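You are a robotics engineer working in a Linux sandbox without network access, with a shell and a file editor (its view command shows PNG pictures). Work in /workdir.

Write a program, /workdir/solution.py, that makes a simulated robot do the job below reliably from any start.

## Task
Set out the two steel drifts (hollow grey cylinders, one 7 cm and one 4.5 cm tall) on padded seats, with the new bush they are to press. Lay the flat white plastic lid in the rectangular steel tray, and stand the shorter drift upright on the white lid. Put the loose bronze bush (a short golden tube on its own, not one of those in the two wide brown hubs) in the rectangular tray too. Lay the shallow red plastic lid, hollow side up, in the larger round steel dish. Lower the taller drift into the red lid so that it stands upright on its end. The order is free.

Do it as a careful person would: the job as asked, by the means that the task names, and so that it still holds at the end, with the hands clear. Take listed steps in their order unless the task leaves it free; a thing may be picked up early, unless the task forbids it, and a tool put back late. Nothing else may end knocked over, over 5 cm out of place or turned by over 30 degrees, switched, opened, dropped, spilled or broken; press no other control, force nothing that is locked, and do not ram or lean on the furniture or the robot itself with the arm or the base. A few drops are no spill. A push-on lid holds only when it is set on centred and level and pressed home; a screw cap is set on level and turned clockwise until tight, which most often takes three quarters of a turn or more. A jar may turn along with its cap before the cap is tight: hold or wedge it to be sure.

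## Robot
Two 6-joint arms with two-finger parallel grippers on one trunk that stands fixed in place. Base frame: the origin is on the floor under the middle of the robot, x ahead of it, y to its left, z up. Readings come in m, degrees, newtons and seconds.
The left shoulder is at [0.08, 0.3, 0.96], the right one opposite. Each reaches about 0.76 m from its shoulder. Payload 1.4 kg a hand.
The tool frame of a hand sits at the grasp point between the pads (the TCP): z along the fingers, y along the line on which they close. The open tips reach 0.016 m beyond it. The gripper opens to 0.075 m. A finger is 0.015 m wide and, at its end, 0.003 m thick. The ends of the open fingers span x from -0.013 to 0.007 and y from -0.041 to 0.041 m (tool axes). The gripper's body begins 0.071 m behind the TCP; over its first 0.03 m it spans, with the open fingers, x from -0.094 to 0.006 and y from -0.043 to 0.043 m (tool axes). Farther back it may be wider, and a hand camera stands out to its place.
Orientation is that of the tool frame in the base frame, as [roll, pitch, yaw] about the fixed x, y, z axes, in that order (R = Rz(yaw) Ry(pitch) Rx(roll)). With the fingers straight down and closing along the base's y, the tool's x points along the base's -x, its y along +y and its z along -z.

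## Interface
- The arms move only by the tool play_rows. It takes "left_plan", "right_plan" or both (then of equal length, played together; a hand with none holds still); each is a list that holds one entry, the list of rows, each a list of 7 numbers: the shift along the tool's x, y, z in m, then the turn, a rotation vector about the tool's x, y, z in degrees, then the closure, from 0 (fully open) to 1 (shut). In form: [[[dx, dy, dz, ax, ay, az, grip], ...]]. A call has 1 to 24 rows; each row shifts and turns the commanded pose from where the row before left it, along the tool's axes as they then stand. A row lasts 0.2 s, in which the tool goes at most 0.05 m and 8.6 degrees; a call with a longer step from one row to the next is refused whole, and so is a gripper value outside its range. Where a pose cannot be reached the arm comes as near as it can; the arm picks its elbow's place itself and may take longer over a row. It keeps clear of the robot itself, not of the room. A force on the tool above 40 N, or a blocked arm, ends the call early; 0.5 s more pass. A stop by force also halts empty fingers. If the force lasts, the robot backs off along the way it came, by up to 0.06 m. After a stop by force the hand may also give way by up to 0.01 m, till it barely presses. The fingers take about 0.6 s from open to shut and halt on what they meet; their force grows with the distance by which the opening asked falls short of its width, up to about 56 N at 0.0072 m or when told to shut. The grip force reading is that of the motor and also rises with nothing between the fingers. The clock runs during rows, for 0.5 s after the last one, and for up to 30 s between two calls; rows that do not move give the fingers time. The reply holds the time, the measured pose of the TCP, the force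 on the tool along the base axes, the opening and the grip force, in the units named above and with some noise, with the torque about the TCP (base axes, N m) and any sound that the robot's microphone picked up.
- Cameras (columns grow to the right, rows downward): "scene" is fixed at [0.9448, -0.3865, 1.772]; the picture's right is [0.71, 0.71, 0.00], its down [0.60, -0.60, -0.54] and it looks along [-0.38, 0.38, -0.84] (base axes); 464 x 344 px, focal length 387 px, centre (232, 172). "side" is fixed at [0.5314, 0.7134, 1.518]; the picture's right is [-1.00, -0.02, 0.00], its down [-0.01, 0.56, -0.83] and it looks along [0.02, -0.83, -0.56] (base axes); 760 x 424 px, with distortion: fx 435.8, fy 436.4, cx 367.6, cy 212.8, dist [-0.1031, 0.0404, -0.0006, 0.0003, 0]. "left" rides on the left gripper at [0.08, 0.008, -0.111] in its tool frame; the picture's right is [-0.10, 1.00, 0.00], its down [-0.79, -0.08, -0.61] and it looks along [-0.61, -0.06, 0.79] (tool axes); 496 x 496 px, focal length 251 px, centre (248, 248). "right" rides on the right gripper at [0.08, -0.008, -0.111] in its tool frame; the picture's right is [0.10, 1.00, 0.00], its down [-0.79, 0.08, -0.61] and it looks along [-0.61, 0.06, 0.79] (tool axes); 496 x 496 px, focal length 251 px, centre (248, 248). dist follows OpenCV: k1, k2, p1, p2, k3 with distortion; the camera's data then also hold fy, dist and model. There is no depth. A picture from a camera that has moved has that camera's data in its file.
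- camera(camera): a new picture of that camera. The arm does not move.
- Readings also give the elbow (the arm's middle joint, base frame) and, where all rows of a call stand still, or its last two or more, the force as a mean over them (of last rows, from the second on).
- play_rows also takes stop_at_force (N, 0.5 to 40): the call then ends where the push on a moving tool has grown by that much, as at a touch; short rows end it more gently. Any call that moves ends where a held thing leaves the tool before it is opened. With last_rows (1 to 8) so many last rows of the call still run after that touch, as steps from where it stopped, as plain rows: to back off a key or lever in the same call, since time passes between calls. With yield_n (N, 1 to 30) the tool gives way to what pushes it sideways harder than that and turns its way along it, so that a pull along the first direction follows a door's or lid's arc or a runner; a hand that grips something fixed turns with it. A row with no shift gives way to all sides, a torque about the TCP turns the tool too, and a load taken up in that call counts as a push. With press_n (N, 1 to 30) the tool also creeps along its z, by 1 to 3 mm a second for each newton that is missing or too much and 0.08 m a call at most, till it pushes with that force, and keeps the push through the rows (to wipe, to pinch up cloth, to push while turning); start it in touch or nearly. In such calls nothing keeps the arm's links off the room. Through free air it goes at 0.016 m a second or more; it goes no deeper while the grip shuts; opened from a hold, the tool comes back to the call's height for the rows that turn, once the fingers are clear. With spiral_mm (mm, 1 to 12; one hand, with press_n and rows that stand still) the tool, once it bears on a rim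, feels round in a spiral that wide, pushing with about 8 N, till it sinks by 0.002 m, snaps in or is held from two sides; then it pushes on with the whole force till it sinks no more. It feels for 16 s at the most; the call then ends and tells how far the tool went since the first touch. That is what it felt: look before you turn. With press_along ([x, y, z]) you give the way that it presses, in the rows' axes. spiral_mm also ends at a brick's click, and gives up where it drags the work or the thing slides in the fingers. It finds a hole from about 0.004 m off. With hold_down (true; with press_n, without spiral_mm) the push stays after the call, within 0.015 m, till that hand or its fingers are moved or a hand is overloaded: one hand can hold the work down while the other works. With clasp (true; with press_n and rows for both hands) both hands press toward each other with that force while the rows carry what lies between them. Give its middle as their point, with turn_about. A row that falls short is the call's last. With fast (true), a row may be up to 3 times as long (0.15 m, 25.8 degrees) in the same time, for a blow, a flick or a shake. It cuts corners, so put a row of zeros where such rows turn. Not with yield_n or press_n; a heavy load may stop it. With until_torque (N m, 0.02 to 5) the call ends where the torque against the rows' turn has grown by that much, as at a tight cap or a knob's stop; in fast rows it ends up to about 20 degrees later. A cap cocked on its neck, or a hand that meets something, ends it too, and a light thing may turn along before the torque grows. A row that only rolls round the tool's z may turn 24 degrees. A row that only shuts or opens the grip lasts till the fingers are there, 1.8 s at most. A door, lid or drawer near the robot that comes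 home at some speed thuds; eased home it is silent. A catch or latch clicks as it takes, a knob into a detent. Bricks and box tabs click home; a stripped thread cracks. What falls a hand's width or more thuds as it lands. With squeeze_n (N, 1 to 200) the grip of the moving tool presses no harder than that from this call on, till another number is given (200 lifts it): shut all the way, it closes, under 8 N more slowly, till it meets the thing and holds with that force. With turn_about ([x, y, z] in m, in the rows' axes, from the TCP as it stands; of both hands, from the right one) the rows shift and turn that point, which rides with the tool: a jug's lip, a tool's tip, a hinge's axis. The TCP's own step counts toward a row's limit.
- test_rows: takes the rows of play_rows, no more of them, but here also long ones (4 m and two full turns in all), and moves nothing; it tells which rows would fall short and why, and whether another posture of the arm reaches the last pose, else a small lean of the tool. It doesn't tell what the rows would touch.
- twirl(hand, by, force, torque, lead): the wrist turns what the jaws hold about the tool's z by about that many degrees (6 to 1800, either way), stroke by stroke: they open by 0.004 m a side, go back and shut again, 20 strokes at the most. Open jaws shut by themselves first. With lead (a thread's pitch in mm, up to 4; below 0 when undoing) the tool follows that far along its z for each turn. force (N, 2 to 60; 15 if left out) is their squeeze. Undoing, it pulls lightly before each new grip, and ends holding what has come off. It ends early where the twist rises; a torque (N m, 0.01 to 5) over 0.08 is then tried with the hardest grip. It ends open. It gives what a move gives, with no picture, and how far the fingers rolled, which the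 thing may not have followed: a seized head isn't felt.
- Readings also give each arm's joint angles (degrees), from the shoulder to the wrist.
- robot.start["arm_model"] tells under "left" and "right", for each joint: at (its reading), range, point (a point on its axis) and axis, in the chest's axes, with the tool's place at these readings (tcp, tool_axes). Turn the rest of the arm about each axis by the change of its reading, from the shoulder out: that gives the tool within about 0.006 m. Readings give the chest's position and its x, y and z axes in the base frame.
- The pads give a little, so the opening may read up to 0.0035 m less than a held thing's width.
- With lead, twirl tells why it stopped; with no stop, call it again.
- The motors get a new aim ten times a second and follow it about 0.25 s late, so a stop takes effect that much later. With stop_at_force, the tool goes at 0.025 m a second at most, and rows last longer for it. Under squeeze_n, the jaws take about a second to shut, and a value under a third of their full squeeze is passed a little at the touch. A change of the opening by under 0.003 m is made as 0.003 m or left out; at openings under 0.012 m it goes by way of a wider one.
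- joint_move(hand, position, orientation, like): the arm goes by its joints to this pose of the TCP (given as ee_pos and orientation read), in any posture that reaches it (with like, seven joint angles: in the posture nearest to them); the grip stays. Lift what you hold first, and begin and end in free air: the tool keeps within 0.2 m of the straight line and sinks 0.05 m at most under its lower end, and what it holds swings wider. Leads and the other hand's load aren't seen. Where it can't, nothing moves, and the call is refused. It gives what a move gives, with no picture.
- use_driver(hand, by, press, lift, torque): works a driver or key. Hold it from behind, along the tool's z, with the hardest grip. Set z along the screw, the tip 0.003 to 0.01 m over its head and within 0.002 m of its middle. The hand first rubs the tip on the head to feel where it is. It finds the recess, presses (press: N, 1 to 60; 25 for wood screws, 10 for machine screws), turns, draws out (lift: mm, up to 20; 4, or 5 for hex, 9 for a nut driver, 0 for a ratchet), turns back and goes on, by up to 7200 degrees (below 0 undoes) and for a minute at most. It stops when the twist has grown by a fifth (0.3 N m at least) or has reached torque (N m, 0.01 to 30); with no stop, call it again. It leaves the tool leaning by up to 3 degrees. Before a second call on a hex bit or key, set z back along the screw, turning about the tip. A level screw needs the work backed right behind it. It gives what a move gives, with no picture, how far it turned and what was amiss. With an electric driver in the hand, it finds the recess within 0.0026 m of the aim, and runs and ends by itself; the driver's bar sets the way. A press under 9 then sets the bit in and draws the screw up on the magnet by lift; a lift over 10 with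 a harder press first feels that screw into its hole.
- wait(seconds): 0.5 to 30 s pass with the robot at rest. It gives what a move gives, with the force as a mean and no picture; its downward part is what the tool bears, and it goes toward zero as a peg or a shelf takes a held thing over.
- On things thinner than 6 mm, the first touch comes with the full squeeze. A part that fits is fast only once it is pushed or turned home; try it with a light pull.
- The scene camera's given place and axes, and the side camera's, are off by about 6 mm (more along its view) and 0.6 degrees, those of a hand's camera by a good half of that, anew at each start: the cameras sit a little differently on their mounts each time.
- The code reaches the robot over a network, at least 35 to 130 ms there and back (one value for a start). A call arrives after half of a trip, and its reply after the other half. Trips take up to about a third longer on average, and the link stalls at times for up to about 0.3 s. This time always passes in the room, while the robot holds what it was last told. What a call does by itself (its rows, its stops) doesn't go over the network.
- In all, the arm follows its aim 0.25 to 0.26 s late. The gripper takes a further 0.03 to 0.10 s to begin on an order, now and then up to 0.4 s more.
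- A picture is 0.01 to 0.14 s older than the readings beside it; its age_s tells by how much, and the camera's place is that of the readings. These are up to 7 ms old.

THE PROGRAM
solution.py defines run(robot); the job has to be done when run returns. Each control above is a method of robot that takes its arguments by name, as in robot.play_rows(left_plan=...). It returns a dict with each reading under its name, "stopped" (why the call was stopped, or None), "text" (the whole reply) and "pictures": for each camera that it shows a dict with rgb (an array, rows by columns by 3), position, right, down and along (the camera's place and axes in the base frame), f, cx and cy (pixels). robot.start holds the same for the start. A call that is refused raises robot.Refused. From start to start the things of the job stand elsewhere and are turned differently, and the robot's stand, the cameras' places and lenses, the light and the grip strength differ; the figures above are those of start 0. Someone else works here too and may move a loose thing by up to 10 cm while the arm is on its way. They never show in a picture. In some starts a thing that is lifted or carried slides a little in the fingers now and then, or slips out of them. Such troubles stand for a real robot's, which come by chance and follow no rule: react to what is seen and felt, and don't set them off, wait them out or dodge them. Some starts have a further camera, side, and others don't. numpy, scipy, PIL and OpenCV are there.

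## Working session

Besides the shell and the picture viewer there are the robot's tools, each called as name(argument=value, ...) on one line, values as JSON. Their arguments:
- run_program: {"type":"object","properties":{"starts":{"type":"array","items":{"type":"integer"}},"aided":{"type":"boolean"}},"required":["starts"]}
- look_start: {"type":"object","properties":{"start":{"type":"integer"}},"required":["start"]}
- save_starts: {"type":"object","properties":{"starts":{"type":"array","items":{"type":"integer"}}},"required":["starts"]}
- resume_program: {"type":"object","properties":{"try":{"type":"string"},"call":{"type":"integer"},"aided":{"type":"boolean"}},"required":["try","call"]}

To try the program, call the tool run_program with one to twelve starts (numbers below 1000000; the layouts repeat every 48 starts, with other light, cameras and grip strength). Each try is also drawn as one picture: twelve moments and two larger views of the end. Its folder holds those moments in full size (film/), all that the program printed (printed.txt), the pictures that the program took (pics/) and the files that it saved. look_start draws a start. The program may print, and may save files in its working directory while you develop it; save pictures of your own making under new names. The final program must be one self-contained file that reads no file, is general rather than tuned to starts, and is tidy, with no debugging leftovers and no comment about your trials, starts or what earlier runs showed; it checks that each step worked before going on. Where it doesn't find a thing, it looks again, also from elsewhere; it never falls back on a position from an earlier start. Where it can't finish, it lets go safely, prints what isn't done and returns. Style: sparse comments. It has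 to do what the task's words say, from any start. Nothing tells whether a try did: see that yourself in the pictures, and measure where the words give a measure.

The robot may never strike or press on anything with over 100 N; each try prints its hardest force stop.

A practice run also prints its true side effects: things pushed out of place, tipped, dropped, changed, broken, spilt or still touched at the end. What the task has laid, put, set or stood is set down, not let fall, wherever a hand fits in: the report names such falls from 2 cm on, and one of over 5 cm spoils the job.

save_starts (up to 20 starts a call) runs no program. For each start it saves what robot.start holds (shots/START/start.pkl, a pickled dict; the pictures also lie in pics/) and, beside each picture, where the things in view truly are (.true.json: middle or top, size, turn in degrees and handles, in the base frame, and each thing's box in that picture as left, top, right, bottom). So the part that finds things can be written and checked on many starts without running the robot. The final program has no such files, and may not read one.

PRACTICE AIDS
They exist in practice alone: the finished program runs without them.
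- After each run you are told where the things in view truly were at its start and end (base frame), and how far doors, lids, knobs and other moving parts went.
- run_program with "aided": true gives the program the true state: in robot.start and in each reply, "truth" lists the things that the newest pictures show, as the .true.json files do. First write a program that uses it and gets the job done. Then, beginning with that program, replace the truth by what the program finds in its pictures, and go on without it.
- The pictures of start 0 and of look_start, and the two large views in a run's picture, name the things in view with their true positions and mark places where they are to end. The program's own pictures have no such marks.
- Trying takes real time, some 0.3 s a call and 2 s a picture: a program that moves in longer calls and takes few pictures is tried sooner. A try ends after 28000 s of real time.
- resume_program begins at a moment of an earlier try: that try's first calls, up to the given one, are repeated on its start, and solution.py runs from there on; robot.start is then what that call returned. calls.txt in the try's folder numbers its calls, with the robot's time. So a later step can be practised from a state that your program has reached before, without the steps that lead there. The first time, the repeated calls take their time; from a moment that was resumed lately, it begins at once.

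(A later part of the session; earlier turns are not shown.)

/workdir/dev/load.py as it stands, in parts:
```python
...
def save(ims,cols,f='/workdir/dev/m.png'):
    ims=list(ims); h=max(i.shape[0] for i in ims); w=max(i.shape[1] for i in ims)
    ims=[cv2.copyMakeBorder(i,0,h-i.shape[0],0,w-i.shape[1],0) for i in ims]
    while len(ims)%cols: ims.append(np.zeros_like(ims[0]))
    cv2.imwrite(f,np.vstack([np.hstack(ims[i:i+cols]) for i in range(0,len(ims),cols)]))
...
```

run_program(starts=[354,355,356,357,358,359,360,361,362,363,364,365])

```text
start 354: the program ran to its end; ended at 396 s after 263 calls; force stops 0; side effects: none; picture: runs/045_start354/film.png
truly, at the start (base frame, m): tub lid middle [0.528, -0.245, 0.902], turned -67.0 degrees; steel parts tray top [0.68, -0.13, 0.902], turned -90.0 degrees; bush drift middle [0.532, -0.017, 0.922], turned 115.0 degrees; spare bronze bush middle [0.54, -0.13, 0.91], turned -90.0 degrees; red lid middle [0.59, 0.275, 0.906], turned 101.0 degrees; dish top [0.68, 0.09, 0.914], turned -90.0 degrees; bush drift middle [0.571, 0.106, 0.935], turned -78.0 degrees; red lid top [0.59, 0.275, 0.904], turned 101.0 degrees; hex key middle [0.654, -0.484, 0.902], turned -175.0 degrees; steel parts tray middle [0.68, -0.13, 0.928], turned -90.0 degrees; steel parts dish middle [0.68, 0.09, 0.921], turned -90.0 degrees; ring pliers middle [0.794, -0.478, 0.906], turned -90.0 degrees; pliers handle middle [0.781, -0.526, 0.906], turned to -0.0 degrees (shut 0.0, open 24.0); funnel middle [0.83, 0.19, 0.962], turned -90.0 degrees
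truly, at the end (base frame, m): tub lid middle [0.699, -0.101, 0.906], turned -51.0 degrees; steel parts tray top [0.68, -0.13, 0.902], turned -90.0 degrees; bush drift middle [0.704, -0.096, 0.931], turned 101.0 degrees; spare bronze bush middle [0.67, -0.163, 0.914], turned -105.0 degrees; red lid middle [0.69, 0.088, 0.92], turned 93.0 degrees; dish top [0.68, 0.09, 0.914], turned -90.0 degrees; bush drift middle [0.689, 0.089, 0.953], turned -76.0 degrees; red lid top [0.69, 0.088, 0.918], turned 93.0 degrees; hex key middle [0.654, -0.484, 0.902], turned -175.0 degrees; steel parts tray middle [0.68, -0.13, 0.928], turned -90.0 degrees; steel parts dish middle [0.68, 0.09, 0.921], turned -90.0 degrees
truly, parts that move: pliers handle turns from 0 (shut) to 24 (open) degrees: -0 at the start, -0 to -0 on the way, -0 at the end; test key slides from 0 (shut) to 2 (open) mm: -0 at the start, -0 to -0 on the way, -0 at the end; tester on key slides from 0 (shut) to 2 (open) mm: -0 at the start, -0 to -0 on the way, -0 at the end; bath heat key slides from 0 (shut) to 2 (open) mm: -0 at the start, -0 to -0 on the way, -0 at the end; bath start key slides from 0 (shut) to 2 (open) mm: -0 at the start, -0 to -0 on the way, -0 at the end
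Setback: the red lid is not where it was.
Setback: the left hand was stopped (stopped in row 6 (left hand): the held thing left the tool; the commanded pose is now the measured one).

start 355: the program ran to its end; ended at 308 s after 211 calls; force stops 0; side effects: none; picture: runs/045_start355/film.png
truly, at the start (base frame, m): tub lid middle [0.574, -0.288, 0.902], turned -164.0 degrees; steel parts tray top [0.73, -0.18, 0.902], turned -90.0 degrees; bush drift middle [0.594, -0.06, 0.922], turned 86.0 degrees; spare bronze bush middle [0.59, -0.18, 0.91], turned -90.0 degrees; red lid middle [0.604, 0.251, 0.906], turned -119.0 degrees; dish top [0.73, 0.04, 0.914], turned -90.0 degrees; bush drift middle [0.579, 0.024, 0.935], turned 41.0 degrees; red lid top [0.604, 0.251, 0.904], turned -119.0 degrees; steel parts tray middle [0.73, -0.18, 0.928], turned -90.0 degrees; hex key middle [0.704, -0.534, 0.902], turned -175.0 degrees; steel parts dish middle [0.73, 0.04, 0.921], turned -90.0 degrees
truly, at the end (base frame, m): tub lid middle [0.747, -0.154, 0.906], turned -174.0 degrees; steel parts tray top [0.73, -0.18, 0.902], turned -90.0 degrees; bush drift middle [0.742, -0.154, 0.931], turned 74.0 degrees; spare bronze bush middle [0.738, -0.226, 0.914], turned -105.0 degrees; red lid middle [0.713, 0.039, 0.92], turned -127.0 degrees; dish top [0.73, 0.04, 0.914], turned -90.0 degrees; bush drift middle [0.719, 0.037, 0.953], turned 47.0 degrees; red lid top [0.713, 0.039, 0.918], turned -127.0 degrees; steel parts tray middle [0.73, -0.18, 0.928], turned -90.0 degrees; hex key middle [0.704, -0.534, 0.902], turned -175.0 degrees
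truly, parts that move: pliers handle turns from 0 (shut) to 24 (open) degrees: -0 at the start, -0 to -0 on the way, -0 at the end; test key slides from 0 (shut) to 2 (open) mm: -0 at the start, -0 to -0 on the way, -0 at the end; tester on key slides from 0 (shut) to 2 (open) mm: -0 at the start, -0 to -0 on the way, -0 at the end

start 356: the program ran to its end; ended at 323 s after 211 calls; force stops 0; side effects: none; picture: runs/045_start356/film.png
truly, at the start (base frame, m): tub lid middle [0.538, -0.304, 0.902], turned -81.0 degrees; steel parts tray top [0.68, -0.18, 0.902], turned -90.0 degrees; bush drift middle [0.508, -0.121, 0.922], turned 123.0 degrees; spare bronze bush middle [0.54, -0.18, 0.91], turned -90.0 degrees; red lid middle [0.684, 0.2, 0.906], turned 90.0 degrees; dish top [0.659, 0.053, 0.914], turned -100.0 degrees; bush drift middle [0.524, -0.003, 0.935], turned 29.0 degrees; red lid top [0.684, 0.2, 0.904], turned 90.0 degrees; hex key middle [0.654, -0.534, 0.902], turned -175.0 degrees; steel parts dish middle [0.659, 0.053, 0.921], turned -100.0 degrees
truly, at the end (base frame, m): tub lid middle [0.699, -0.142, 0.906], turned -102.0 degrees; steel parts tray top [0.68, -0.18, 0.902], turned -90.0 degrees; bush drift middle [0.708, -0.138, 0.931], turned 117.0 degrees; spare bronze bush middle [0.712, -0.211, 0.914], turned -120.0 degrees; red lid middle [0.661, 0.05, 0.92], turned 79.0 degrees; dish top [0.659, 0.053, 0.914], turned -100.0 degrees; bush drift middle [0.663, 0.05, 0.953], turned 40.0 degrees; red lid top [0.661, 0.05, 0.918], turned 79.0 degrees; hex key middle [0.654, -0.534, 0.902], turned -175.0 degrees; steel parts dish middle [0.659, 0.053, 0.921], turned -100.0 degrees
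truly, parts that move: pliers handle turns from 0 (shut) to 24 (open) degrees: -0 at the start, -0 to -0 on the way, -0 at the end; test key slides from 0 (shut) to 2 (open) mm: -0 at the start, -0 to -0 on the way, -0 at the end; tester on key slides from 0 (shut) to 2 (open) mm: -0 at the start, -0 to -0 on the way, -0 at the end; bath heat key slides from 0 (shut) to 2 (open) mm: -0 at the start, -0 to -0 on the way, -0 at the end; bath start key slides from 0 (shut) to 2 (open) mm: -0 at the start, -0 to -0 on the way, -0 at the end

start 357: the program ran to its end; ended at 351 s after 232 calls; force stops 0; side effects: none; picture: runs/045_start357/film.png
truly, at the start (base frame, m): tub lid middle [0.592, -0.264, 0.902], turned -3.0 degrees; steel parts tray top [0.73, -0.18, 0.902], turned -90.0 degrees; bush drift middle [0.614, -0.128, 0.922], turned 87.0 degrees; spare bronze bush middle [0.59, -0.18, 0.91], turned -90.0 degrees; red lid middle [0.579, 0.21, 0.906], turned -146.0 degrees; dish top [0.717, 0.055, 0.914], turned -73.0 degrees; bush drift middle [0.579, 0.05, 0.935], turned 87.0 degrees; red lid top [0.579, 0.21, 0.904], turned -146.0 degrees; steel parts tray middle [0.73, -0.18, 0.928], turned -90.0 degrees; hex key middle [0.704, -0.534, 0.902], turned -175.0 degrees; steel parts dish middle [0.717, 0.055, 0.921], turned -73.0 degrees
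truly, at the end (base frame, m): tub lid middle [0.751, -0.15, 0.906], turned -15.0 degrees; steel parts tray top [0.73, -0.18, 0.902], turned -90.0 degrees; bush drift middle [0.738, -0.149, 0.931], turned 73.0 degrees; spare bronze bush middle [0.722, -0.211, 0.914], turned -110.0 degrees; red lid middle [0.709, 0.056, 0.92], turned -156.0 degrees; dish top [0.717, 0.055, 0.914], turned -73.0 degrees; bush drift middle [0.714, 0.057, 0.953], turned 92.0 degrees; red lid top [0.709, 0.056, 0.918], turned -156.0 degrees; steel parts tray middle [0.73, -0.18, 0.928], turned -90.0 degrees; hex key middle [0.704, -0.534, 0.902], turned -175.0 degrees
truly, parts that move: pliers handle turns from 0 (shut) to 24 (open) degrees: -0 at the start, -0 to -0 on the way, -0 at the end; tester on key slides from 0 (shut) to 2 (open) mm: -0 at the start, -0 to -0 on the way, -0 at the end; test key slides from 0 (shut) to 2 (open) mm: -0 at the start, -0 to -0 on the way, -0 at the end; bath heat key slides from 0 (shut) to 2 (open) mm: -0 at the start, -0 to -0 on the way, -0 at the end
Setback: the short drift is not where it was.

start 358: the program ran to its end; ended at 382 s after 239 calls; force stops 0; side effects: none; picture: runs/045_start358/film.png
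truly, at the start (base frame, m): tub lid middle [0.526, -0.252, 0.902], turned 179.0 degrees; steel parts tray top [0.68, -0.13, 0.902], turned -90.0 degrees; bush drift middle [0.516, -0.05, 0.922], turned -109.0 degrees; spare bronze bush middle [0.54, -0.13, 0.91], turned -90.0 degrees; red lid middle [0.662, 0.244, 0.906], turned 19.0 degrees; dish top [0.661, 0.071, 0.914], turned 107.0 degrees; bush drift middle [0.535, 0.139, 0.935], turned -101.0 degrees; red lid top [0.662, 0.244, 0.904], turned 19.0 degrees; hex key middle [0.654, -0.484, 0.902], turned -175.0 degrees; steel parts tray middle [0.68, -0.13, 0.928], turned -90.0 degrees; steel parts dish middle [0.661, 0.071, 0.921], turned 107.0 degrees; ring pliers middle [0.794, -0.478, 0.906], turned -90.0 degrees; pliers handle middle [0.781, -0.526, 0.906], turned to -0.0 degrees (shut 0.0, open 24.0); funnel middle [0.83, 0.19, 0.962], turned -90.0 degrees
truly, at the end (base frame, m): tub lid middle [0.699, -0.103, 0.906], turned -147.0 degrees; steel parts tray top [0.68, -0.13, 0.902], turned -90.0 degrees; bush drift middle [0.704, -0.1, 0.931], turned -121.0 degrees; spare bronze bush middle [0.687, -0.176, 0.914], turned 149.0 degrees; red lid middle [0.666, 0.068, 0.92], turned 19.0 degrees; dish top [0.661, 0.071, 0.914], turned 107.0 degrees; bush drift middle [0.666, 0.066, 0.953], turned -97.0 degrees; red lid top [0.666, 0.068, 0.918], turned 19.0 degrees; hex key middle [0.654, -0.484, 0.902], turned -175.0 degrees; steel parts tray middle [0.68, -0.13, 0.928], turned -90.0 degrees; steel parts dish middle [0.661, 0.071, 0.921], turned 107.0 degrees
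truly, parts that move: pliers handle turns from 0 (shut) to 24 (open) degrees: -0 at the start, -0 to -0 on the way, -0 at the end; test key slides from 0 (shut) to 2 (open) mm: -0 at the start, -0 to -0 on the way, -0 at the end; tester on key slides from 0 (shut) to 2 (open) mm: -0 at the start, -0 to -0 on the way, -0 at the end; bath heat key slides from 0 (shut) to 2 (open) mm: -0 at the start, -0 to -0 on the way, -0 at the end
Setback: the right hand was stopped (stopped in row 6 (right hand): the held thing left the tool; the commanded pose is now the measured one).

start 359: the program ran to its end; ended at 331 s after 217 calls; force stops 0; side effects: none; picture: runs/045_start359/film.png
truly, at the start (base frame, m): tub lid middle [0.524, -0.279, 0.902], turned -73.0 degrees; steel parts tray top [0.68, -0.13, 0.902], turned -90.0 degrees; bush drift middle [0.509, 0.006, 0.922], turned 31.0 degrees; spare bronze bush middle [0.54, -0.13, 0.91], turned -90.0 degrees; red lid middle [0.532, 0.291, 0.906], turned 97.0 degrees; dish top [0.68, 0.09, 0.914], turned -90.0 degrees; bush drift middle [0.57, 0.056, 0.935], turned -41.0 degrees; red lid top [0.532, 0.291, 0.904], turned 97.0 degrees; hex key middle [0.654, -0.484, 0.902], turned -175.0 degrees; steel parts dish middle [0.68, 0.09, 0.921], turned -90.0 degrees; ring pliers middle [0.794, -0.478, 0.906], turned -90.0 degrees; clutch drum middle [0.671, -0.809, 0.94], turned -90.0 degrees; funnel middle [0.83, 0.19, 0.962], turned -90.0 degrees; pliers handle middle [0.781, -0.526, 0.906], turned to -0.0 degrees (shut 0.0, open 24.0)
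truly, at the end (base frame, m): tub lid middle [0.699, -0.105, 0.906], turned -87.0 degrees; steel parts tray top [0.68, -0.13, 0.902], turned -90.0 degrees; bush drift middle [0.7, -0.103, 0.931], turned 13.0 degrees; spare bronze bush middle [0.678, -0.18, 0.914], turned -111.0 degrees; red lid middle [0.685, 0.086, 0.92], turned 83.0 degrees; dish top [0.68, 0.09, 0.914], turned -90.0 degrees; bush drift middle [0.687, 0.089, 0.953], turned -34.0 degrees; red lid top [0.685, 0.086, 0.918], turned 83.0 degrees; hex key middle [0.654, -0.484, 0.902], turned -175.0 degrees; steel parts dish middle [0.68, 0.09, 0.921], turned -90.0 degrees
truly, parts that move: pliers handle turns from 0 (shut) to 24 (open) degrees: -0 at the start, -0 to -0 on the way, -0 at the end; test key slides from 0 (shut) to 2 (open) mm: -0 at the start, -0 to -0 on the way, -0 at the end; tester on key slides from 0 (shut) to 2 (open) mm: -0 at the start, -0 to -0 on the way, -0 at the end

start 360: the program ran to its end; ended at 329 s after 207 calls; force stops 0; side effects: none; picture: runs/045_start360/film.png
truly, at the start (base frame, m): tub lid middle [0.584, -0.235, 0.902], turned 83.0 degrees; steel parts tray top [0.73, -0.08, 0.902], turned -90.0 degrees; bush drift middle [0.594, 0.065, 0.922], turned 31.0 degrees; spare bronze bush middle [0.59, -0.08, 0.91], turned -90.0 degrees; red lid middle [0.6, 0.281, 0.906], turned -34.0 degrees; dish top [0.73, 0.14, 0.914], turned -90.0 degrees; bush drift middle [0.601, 0.169, 0.935], turned -144.0 degrees; red lid top [0.6, 0.281, 0.904], turned -34.0 degrees; hex key middle [0.704, -0.434, 0.902], turned -175.0 degrees; steel parts dish middle [0.73, 0.14, 0.921], turned -90.0 degrees; steel parts tray middle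 [0.73, -0.08, 0.928], turned -90.0 degrees; ring pliers middle [0.844, -0.428, 0.906], turned -90.0 degrees
truly, at the end (base frame, m): tub lid middle [0.75, -0.049, 0.906], turned 83.0 degrees; steel parts tray top [0.73, -0.08, 0.902], turned -90.0 degrees; bush drift middle [0.738, -0.045, 0.931], turned 17.0 degrees; spare bronze bush middle [0.728, -0.116, 0.914], turned -105.0 degrees; red lid middle [0.727, 0.148, 0.92], turned -60.0 degrees; dish top [0.73, 0.14, 0.914], turned -90.0 degrees; bush drift middle [0.731, 0.149, 0.953], turned -148.0 degrees; red lid top [0.727, 0.148, 0.918], turned -60.0 degrees; hex key middle [0.704, -0.434, 0.902], turned -175.0 degrees; steel parts dish middle [0.73, 0.14, 0.921], turned -90.0 degrees; steel parts tray middle [0.73, -0.08, 0.928], turned -90.0 degrees
truly, parts that move: pliers handle turns from 0 (shut) to 24 (open) degrees: -0 at the start, -0 to -0 on the way, -0 at the end; test key slides from 0 (shut) to 2 (open) mm: -0 at the start, -0 to -0 on the way, -0 at the end; tester on key slides from 0 (shut) to 2 (open) mm: -0 at the start, -0 to -0 on the way, -0 at the end; bath heat key slides from 0 (shut) to 2 (open) mm: -0 at the start, -0 to -0 on the way, -0 at the end

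start 361: the program ran to its end; ended at 318 s after 209 calls; force stops 0; side effects: none; picture: runs/045_start361/film.png
truly, at the start (base frame, m): tub lid middle [0.57, -0.224, 0.902], turned 5.0 degrees; steel parts tray top [0.73, -0.13, 0.902], turned -90.0 degrees; bush drift middle [0.614, -0.036, 0.922], turned 137.0 degrees; spare bronze bush middle [0.59, -0.13, 0.91], turned -90.0 degrees; red lid middle [0.693, 0.256, 0.906], turned 146.0 degrees; dish top [0.73, 0.09, 0.914], turned -90.0 degrees; bush drift middle [0.598, 0.115, 0.935], turned 13.0 degrees; red lid top [0.693, 0.256, 0.904], turned 146.0 degrees; hex key middle [0.704, -0.484, 0.902], turned -175.0 degrees; steel parts tray middle [0.73, -0.13, 0.928], turned -90.0 degrees; steel parts dish middle [0.73, 0.09, 0.921], turned -90.0 degrees
truly, at the end (base frame, m): tub lid middle [0.749, -0.099, 0.906], turned 1.0 degrees; steel parts tray top [0.73, -0.13, 0.902], turned -90.0 degrees; bush drift middle [0.738, -0.101, 0.931], turned 136.0 degrees; spare bronze bush middle [0.715, -0.162, 0.914], turned -103.0 degrees; red lid middle [0.718, 0.092, 0.92], turned 118.0 degrees; dish top [0.73, 0.09, 0.914], turned -90.0 degrees; bush drift middle [0.719, 0.095, 0.953], turned 18.0 degrees; red lid top [0.718, 0.092, 0.918], turned 118.0 degrees; hex key middle [0.704, -0.484, 0.902], turned -175.0 degrees; steel parts tray middle [0.73, -0.13, 0.928], turned -90.0 degrees; steel parts dish middle [0.73, 0.09, 0.921], turned -90.0 degrees
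truly, parts that move: pliers handle turns from 0 (shut) to 24 (open) degrees: -0 at the start, -0 to -0 on the way, -0 at the end; test key slides from 0 (shut) to 2 (open) mm: -0 at the start, -0 to -0 on the way, -0 at the end; tester on key slides from 0 (shut) to 2 (open) mm: -0 at the start, -0 to -0 on the way, -0 at the end; bath heat key slides from 0 (shut) to 2 (open) mm: -0 at the start, -0 to -0 on the way, -0 at the end

start 362: the program ran to its end; ended at 334 s after 216 calls; force stops 0; side effects: none; picture: runs/045_start362/film.png
truly, at the start (base frame, m): tub lid middle [0.533, -0.208, 0.902], turned 177.0 degrees; steel parts tray top [0.68, -0.13, 0.902], turned -90.0 degrees; bush drift middle [0.522, -0.079, 0.922], turned 156.0 degrees; spare bronze bush middle [0.54, -0.13, 0.91], turned -90.0 degrees; red lid middle [0.66, 0.277, 0.906], turned -162.0 degrees; dish top [0.686, 0.075, 0.914], turned -91.0 degrees; bush drift middle [0.523, 0.179, 0.935], turned 59.0 degrees; red lid top [0.66, 0.277, 0.904], turned -162.0 degrees; hex key middle [0.654, -0.484, 0.902], turned -175.0 degrees; steel parts tray middle [0.68, -0.13, 0.928], turned -90.0 degrees; steel parts dish middle [0.686, 0.075, 0.921], turned -91.0 degrees; ring pliers middle [0.794, -0.478, 0.906], turned -90.0 degrees; pliers handle middle [0.781, -0.526, 0.906], turned to -0.0 degrees (shut 0.0, open 24.0); funnel middle [0.83, 0.19, 0.962], turned -90.0 degrees
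truly, at the end (base frame, m): tub lid middle [0.7, -0.107, 0.906], turned 171.0 degrees; steel parts tray top [0.68, -0.13, 0.902], turned -90.0 degrees; bush drift middle [0.706, -0.104, 0.931], turned 147.0 degrees; spare bronze bush middle [0.693, -0.177, 0.914], turned -172.0 degrees; red lid middle [0.69, 0.072, 0.92], turned -172.0 degrees; dish top [0.686, 0.075, 0.914], turned -91.0 degrees; bush drift middle [0.69, 0.07, 0.953], turned 54.0 degrees; red lid top [0.69, 0.072, 0.918], turned -172.0 degrees; hex key middle [0.654, -0.484, 0.902], turned -175.0 degrees; steel parts tray middle [0.68, -0.13, 0.928], turned -90.0 degrees; steel parts dish middle [0.686, 0.075, 0.921], turned -91.0 degrees
truly, parts that move: pliers handle turns from 0 (shut) to 24 (open) degrees: -0 at the start, -0 to -0 on the way, -0 at the end; test key slides from 0 (shut) to 2 (open) mm: -0 at the start, -0 to -0 on the way, -0 at the end; tester on key slides from 0 (shut) to 2 (open) mm: -0 at the start, -0 to -0 on the way, -0 at the end; bath heat key slides from 0 (shut) to 2 (open) mm: -0 at the start, -0 to -0 on the way, -0 at the end; bath start key slides from 0 (shut) to 2 (open) mm: -0 at the start, -0 to -0 on the way, -0 at the end

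start 363: the program ran to its end; ended at 335 s after 224 calls; force stops 0; side effects: none; picture: runs/045_start363/film.png
truly, at the start (base frame, m): tub lid middle [0.58, -0.23, 0.902], turned 159.0 degrees; steel parts tray top [0.73, -0.13, 0.902], turned -90.0 degrees; bush drift middle [0.582, 0.021, 0.922], turned -114.0 degrees; spare bronze bush middle [0.59, -0.13, 0.91], turned -90.0 degrees; red lid middle [0.606, 0.284, 0.906], turned 171.0 degrees; dish top [0.73, 0.09, 0.914], turned -90.0 degrees; bush drift middle [0.619, 0.083, 0.935], turned -121.0 degrees; red lid top [0.606, 0.284, 0.904], turned 171.0 degrees; hex key middle [0.704, -0.484, 0.902], turned -175.0 degrees; steel parts tray middle [0.73, -0.13, 0.928], turned -90.0 degrees; steel parts dish middle [0.73, 0.09, 0.921], turned -90.0 degrees
truly, at the end (base frame, m): tub lid middle [0.745, -0.098, 0.906], turned 166.0 degrees; steel parts tray top [0.73, -0.13, 0.902], turned -90.0 degrees; bush drift middle [0.743, -0.106, 0.931], turned -138.0 degrees; spare bronze bush middle [0.731, -0.161, 0.914], turned -104.0 degrees; red lid middle [0.729, 0.089, 0.92], turned 156.0 degrees; dish top [0.73, 0.09, 0.914], turned -90.0 degrees; bush drift middle [0.732, 0.09, 0.953], turned -118.0 degrees; red lid top [0.729, 0.089, 0.918], turned 156.0 degrees; hex key middle [0.704, -0.484, 0.902], turned -175.0 degrees; steel parts tray middle [0.73, -0.13, 0.928], turned -90.0 degrees; steel parts dish middle [0.73, 0.09, 0.921], turned -90.0 degrees
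truly, parts that move: pliers handle turns from 0 (shut) to 24 (open) degrees: -0 at the start, -0 to -0 on the way, -0 at the end; test key slides from 0 (shut) to 2 (open) mm: -0 at the start, -0 to -0 on the way, -0 at the end; tester on key slides from 0 (shut) to 2 (open) mm: -0 at the start, -0 to -0 on the way, -0 at the end
Setback: the white lid is not where it was.

start 364: the program ran to its end; ended at 307 s after 208 calls; force stops 0; side effects: none; picture: runs/045_start364/film.png
truly, at the start (base frame, m): tub lid middle [0.578, -0.276, 0.902], turned -10.0 degrees; steel parts tray top [0.73, -0.18, 0.902], turned -90.0 degrees; bush drift middle [0.564, -0.118, 0.922], turned -172.0 degrees; spare bronze bush middle [0.59, -0.18, 0.91], turned -90.0 degrees; red lid middle [0.64, 0.218, 0.906], turned -116.0 degrees; dish top [0.717, 0.043, 0.914], turned 173.0 degrees; bush drift middle [0.56, 0.031, 0.935], turned -140.0 degrees; red lid top [0.64, 0.218, 0.904], turned -116.0 degrees; steel parts tray middle [0.73, -0.18, 0.928], turned -90.0 degrees; hex key middle [0.704, -0.534, 0.902], turned -175.0 degrees; steel parts dish middle [0.717, 0.043, 0.921], turned 173.0 degrees
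truly, at the end (base frame, m): tub lid middle [0.747, -0.144, 0.906], turned -16.0 degrees; steel parts tray top [0.73, -0.18, 0.902], turned -90.0 degrees; bush drift middle [0.743, -0.148, 0.931], turned -179.0 degrees; spare bronze bush middle [0.725, -0.209, 0.914], turned -111.0 degrees; red lid middle [0.715, 0.044, 0.92], turned -131.0 degrees; dish top [0.717, 0.043, 0.914], turned 173.0 degrees; bush drift middle [0.718, 0.043, 0.953], turned -133.0 degrees; red lid top [0.715, 0.044, 0.918], turned -131.0 degrees; steel parts tray middle [0.73, -0.18, 0.928], turned -90.0 degrees; hex key middle [0.704, -0.534, 0.902], turned -175.0 degrees
truly, parts that move: pliers handle turns from 0 (shut) to 24 (open) degrees: -0 at the start, -0 to -0 on the way, -0 at the end; test key slides from 0 (shut) to 2 (open) mm: -0 at the start, -0 to -0 on the way, -0 at the end; tester on key slides from 0 (shut) to 2 (open) mm: -0 at the start, -0 to -0 on the way, -0 at the end; bath heat key slides from 0 (shut) to 2 (open) mm: -0 at the start, -0 to -0 on the way, -0 at the end; bath start key slides from 0 (shut) to 2 (open) mm: -0 at the start, -0 to -0 on the way, -0 at the end

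start 365: the program ran to its end; ended at 310 s after 216 calls; force stops 0; side effects: none; picture: runs/045_start365/film.png
truly, at the start (base frame, m): tub lid middle [0.533, -0.235, 0.902], turned -87.0 degrees; steel parts tray top [0.68, -0.13, 0.902], turned -90.0 degrees; bush drift middle [0.564, 0.04, 0.922], turned 8.0 degrees; spare bronze bush middle [0.54, -0.13, 0.91], turned -90.0 degrees; red lid middle [0.651, 0.261, 0.906], turned -146.0 degrees; dish top [0.68, 0.09, 0.914], turned -90.0 degrees; bush drift middle [0.529, 0.099, 0.935], turned 135.0 degrees; red lid top [0.651, 0.261, 0.904], turned -146.0 degrees; hex key middle [0.654, -0.484, 0.902], turned -175.0 degrees; steel parts tray middle [0.68, -0.13, 0.928], turned -90.0 degrees; steel parts dish middle [0.68, 0.09, 0.921], turned -90.0 degrees; ring pliers middle [0.794, -0.478, 0.906], turned -90.0 degrees; pliers handle middle [0.781, -0.526, 0.906], turned to -0.0 degrees (shut 0.0, open 24.0); funnel middle [0.83, 0.19, 0.962], turned -90.0 degrees
truly, at the end (base frame, m): tub lid middle [0.701, -0.102, 0.906], turned -74.0 degrees; steel parts tray top [0.68, -0.13, 0.902], turned -90.0 degrees; bush drift middle [0.702, -0.098, 0.931], turned -16.0 degrees; spare bronze bush middle [0.664, -0.165, 0.914], turned -105.0 degrees; red lid middle [0.684, 0.088, 0.92], turned -171.0 degrees; dish top [0.68, 0.09, 0.914], turned -90.0 degrees; bush drift middle [0.686, 0.089, 0.953], turned 140.0 degrees; red lid top [0.684, 0.088, 0.918], turned -171.0 degrees; hex key middle [0.654, -0.484, 0.902], turned -175.0 degrees; steel parts tray middle [0.68, -0.13, 0.928], turned -90.0 degrees; steel parts dish middle [0.68, 0.09, 0.921], turned -90.0 degrees
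truly, parts that move: pliers handle turns from 0 (shut) to 24 (open) degrees: -0 at the start, -0 to -0 on the way, -0 at the end; test key slides from 0 (shut) to 2 (open) mm: -0 at the start, -0 to -0 on the way, -0 at the end; tester on key slides from 0 (shut) to 2 (open) mm: -0 at the start, -0 to -0 on the way, -0 at the end; bath heat key slides from 0 (shut) to 2 (open) mm: -0 at the start, -0 to -0 on the way, -0 at the end; bath start key slides from 0 (shut) to 2 (open) mm: -0 at the start, -0 to -0 on the way, -0 at the end
```

```bash
cd /workdir; python3 - <<'E'
from PIL import Image
a=[Image.open(f'runs/045_start{s}/film.png') for s in (354,358)]
w,h=a[0].size
im=Image.new('RGB',(w,2*600))
for k,i in enumerate(a): im.paste(i.crop((0,0,w,600)),(0,600*k))
im.save('dev/m.png')
E
```

```text
(no output)
```

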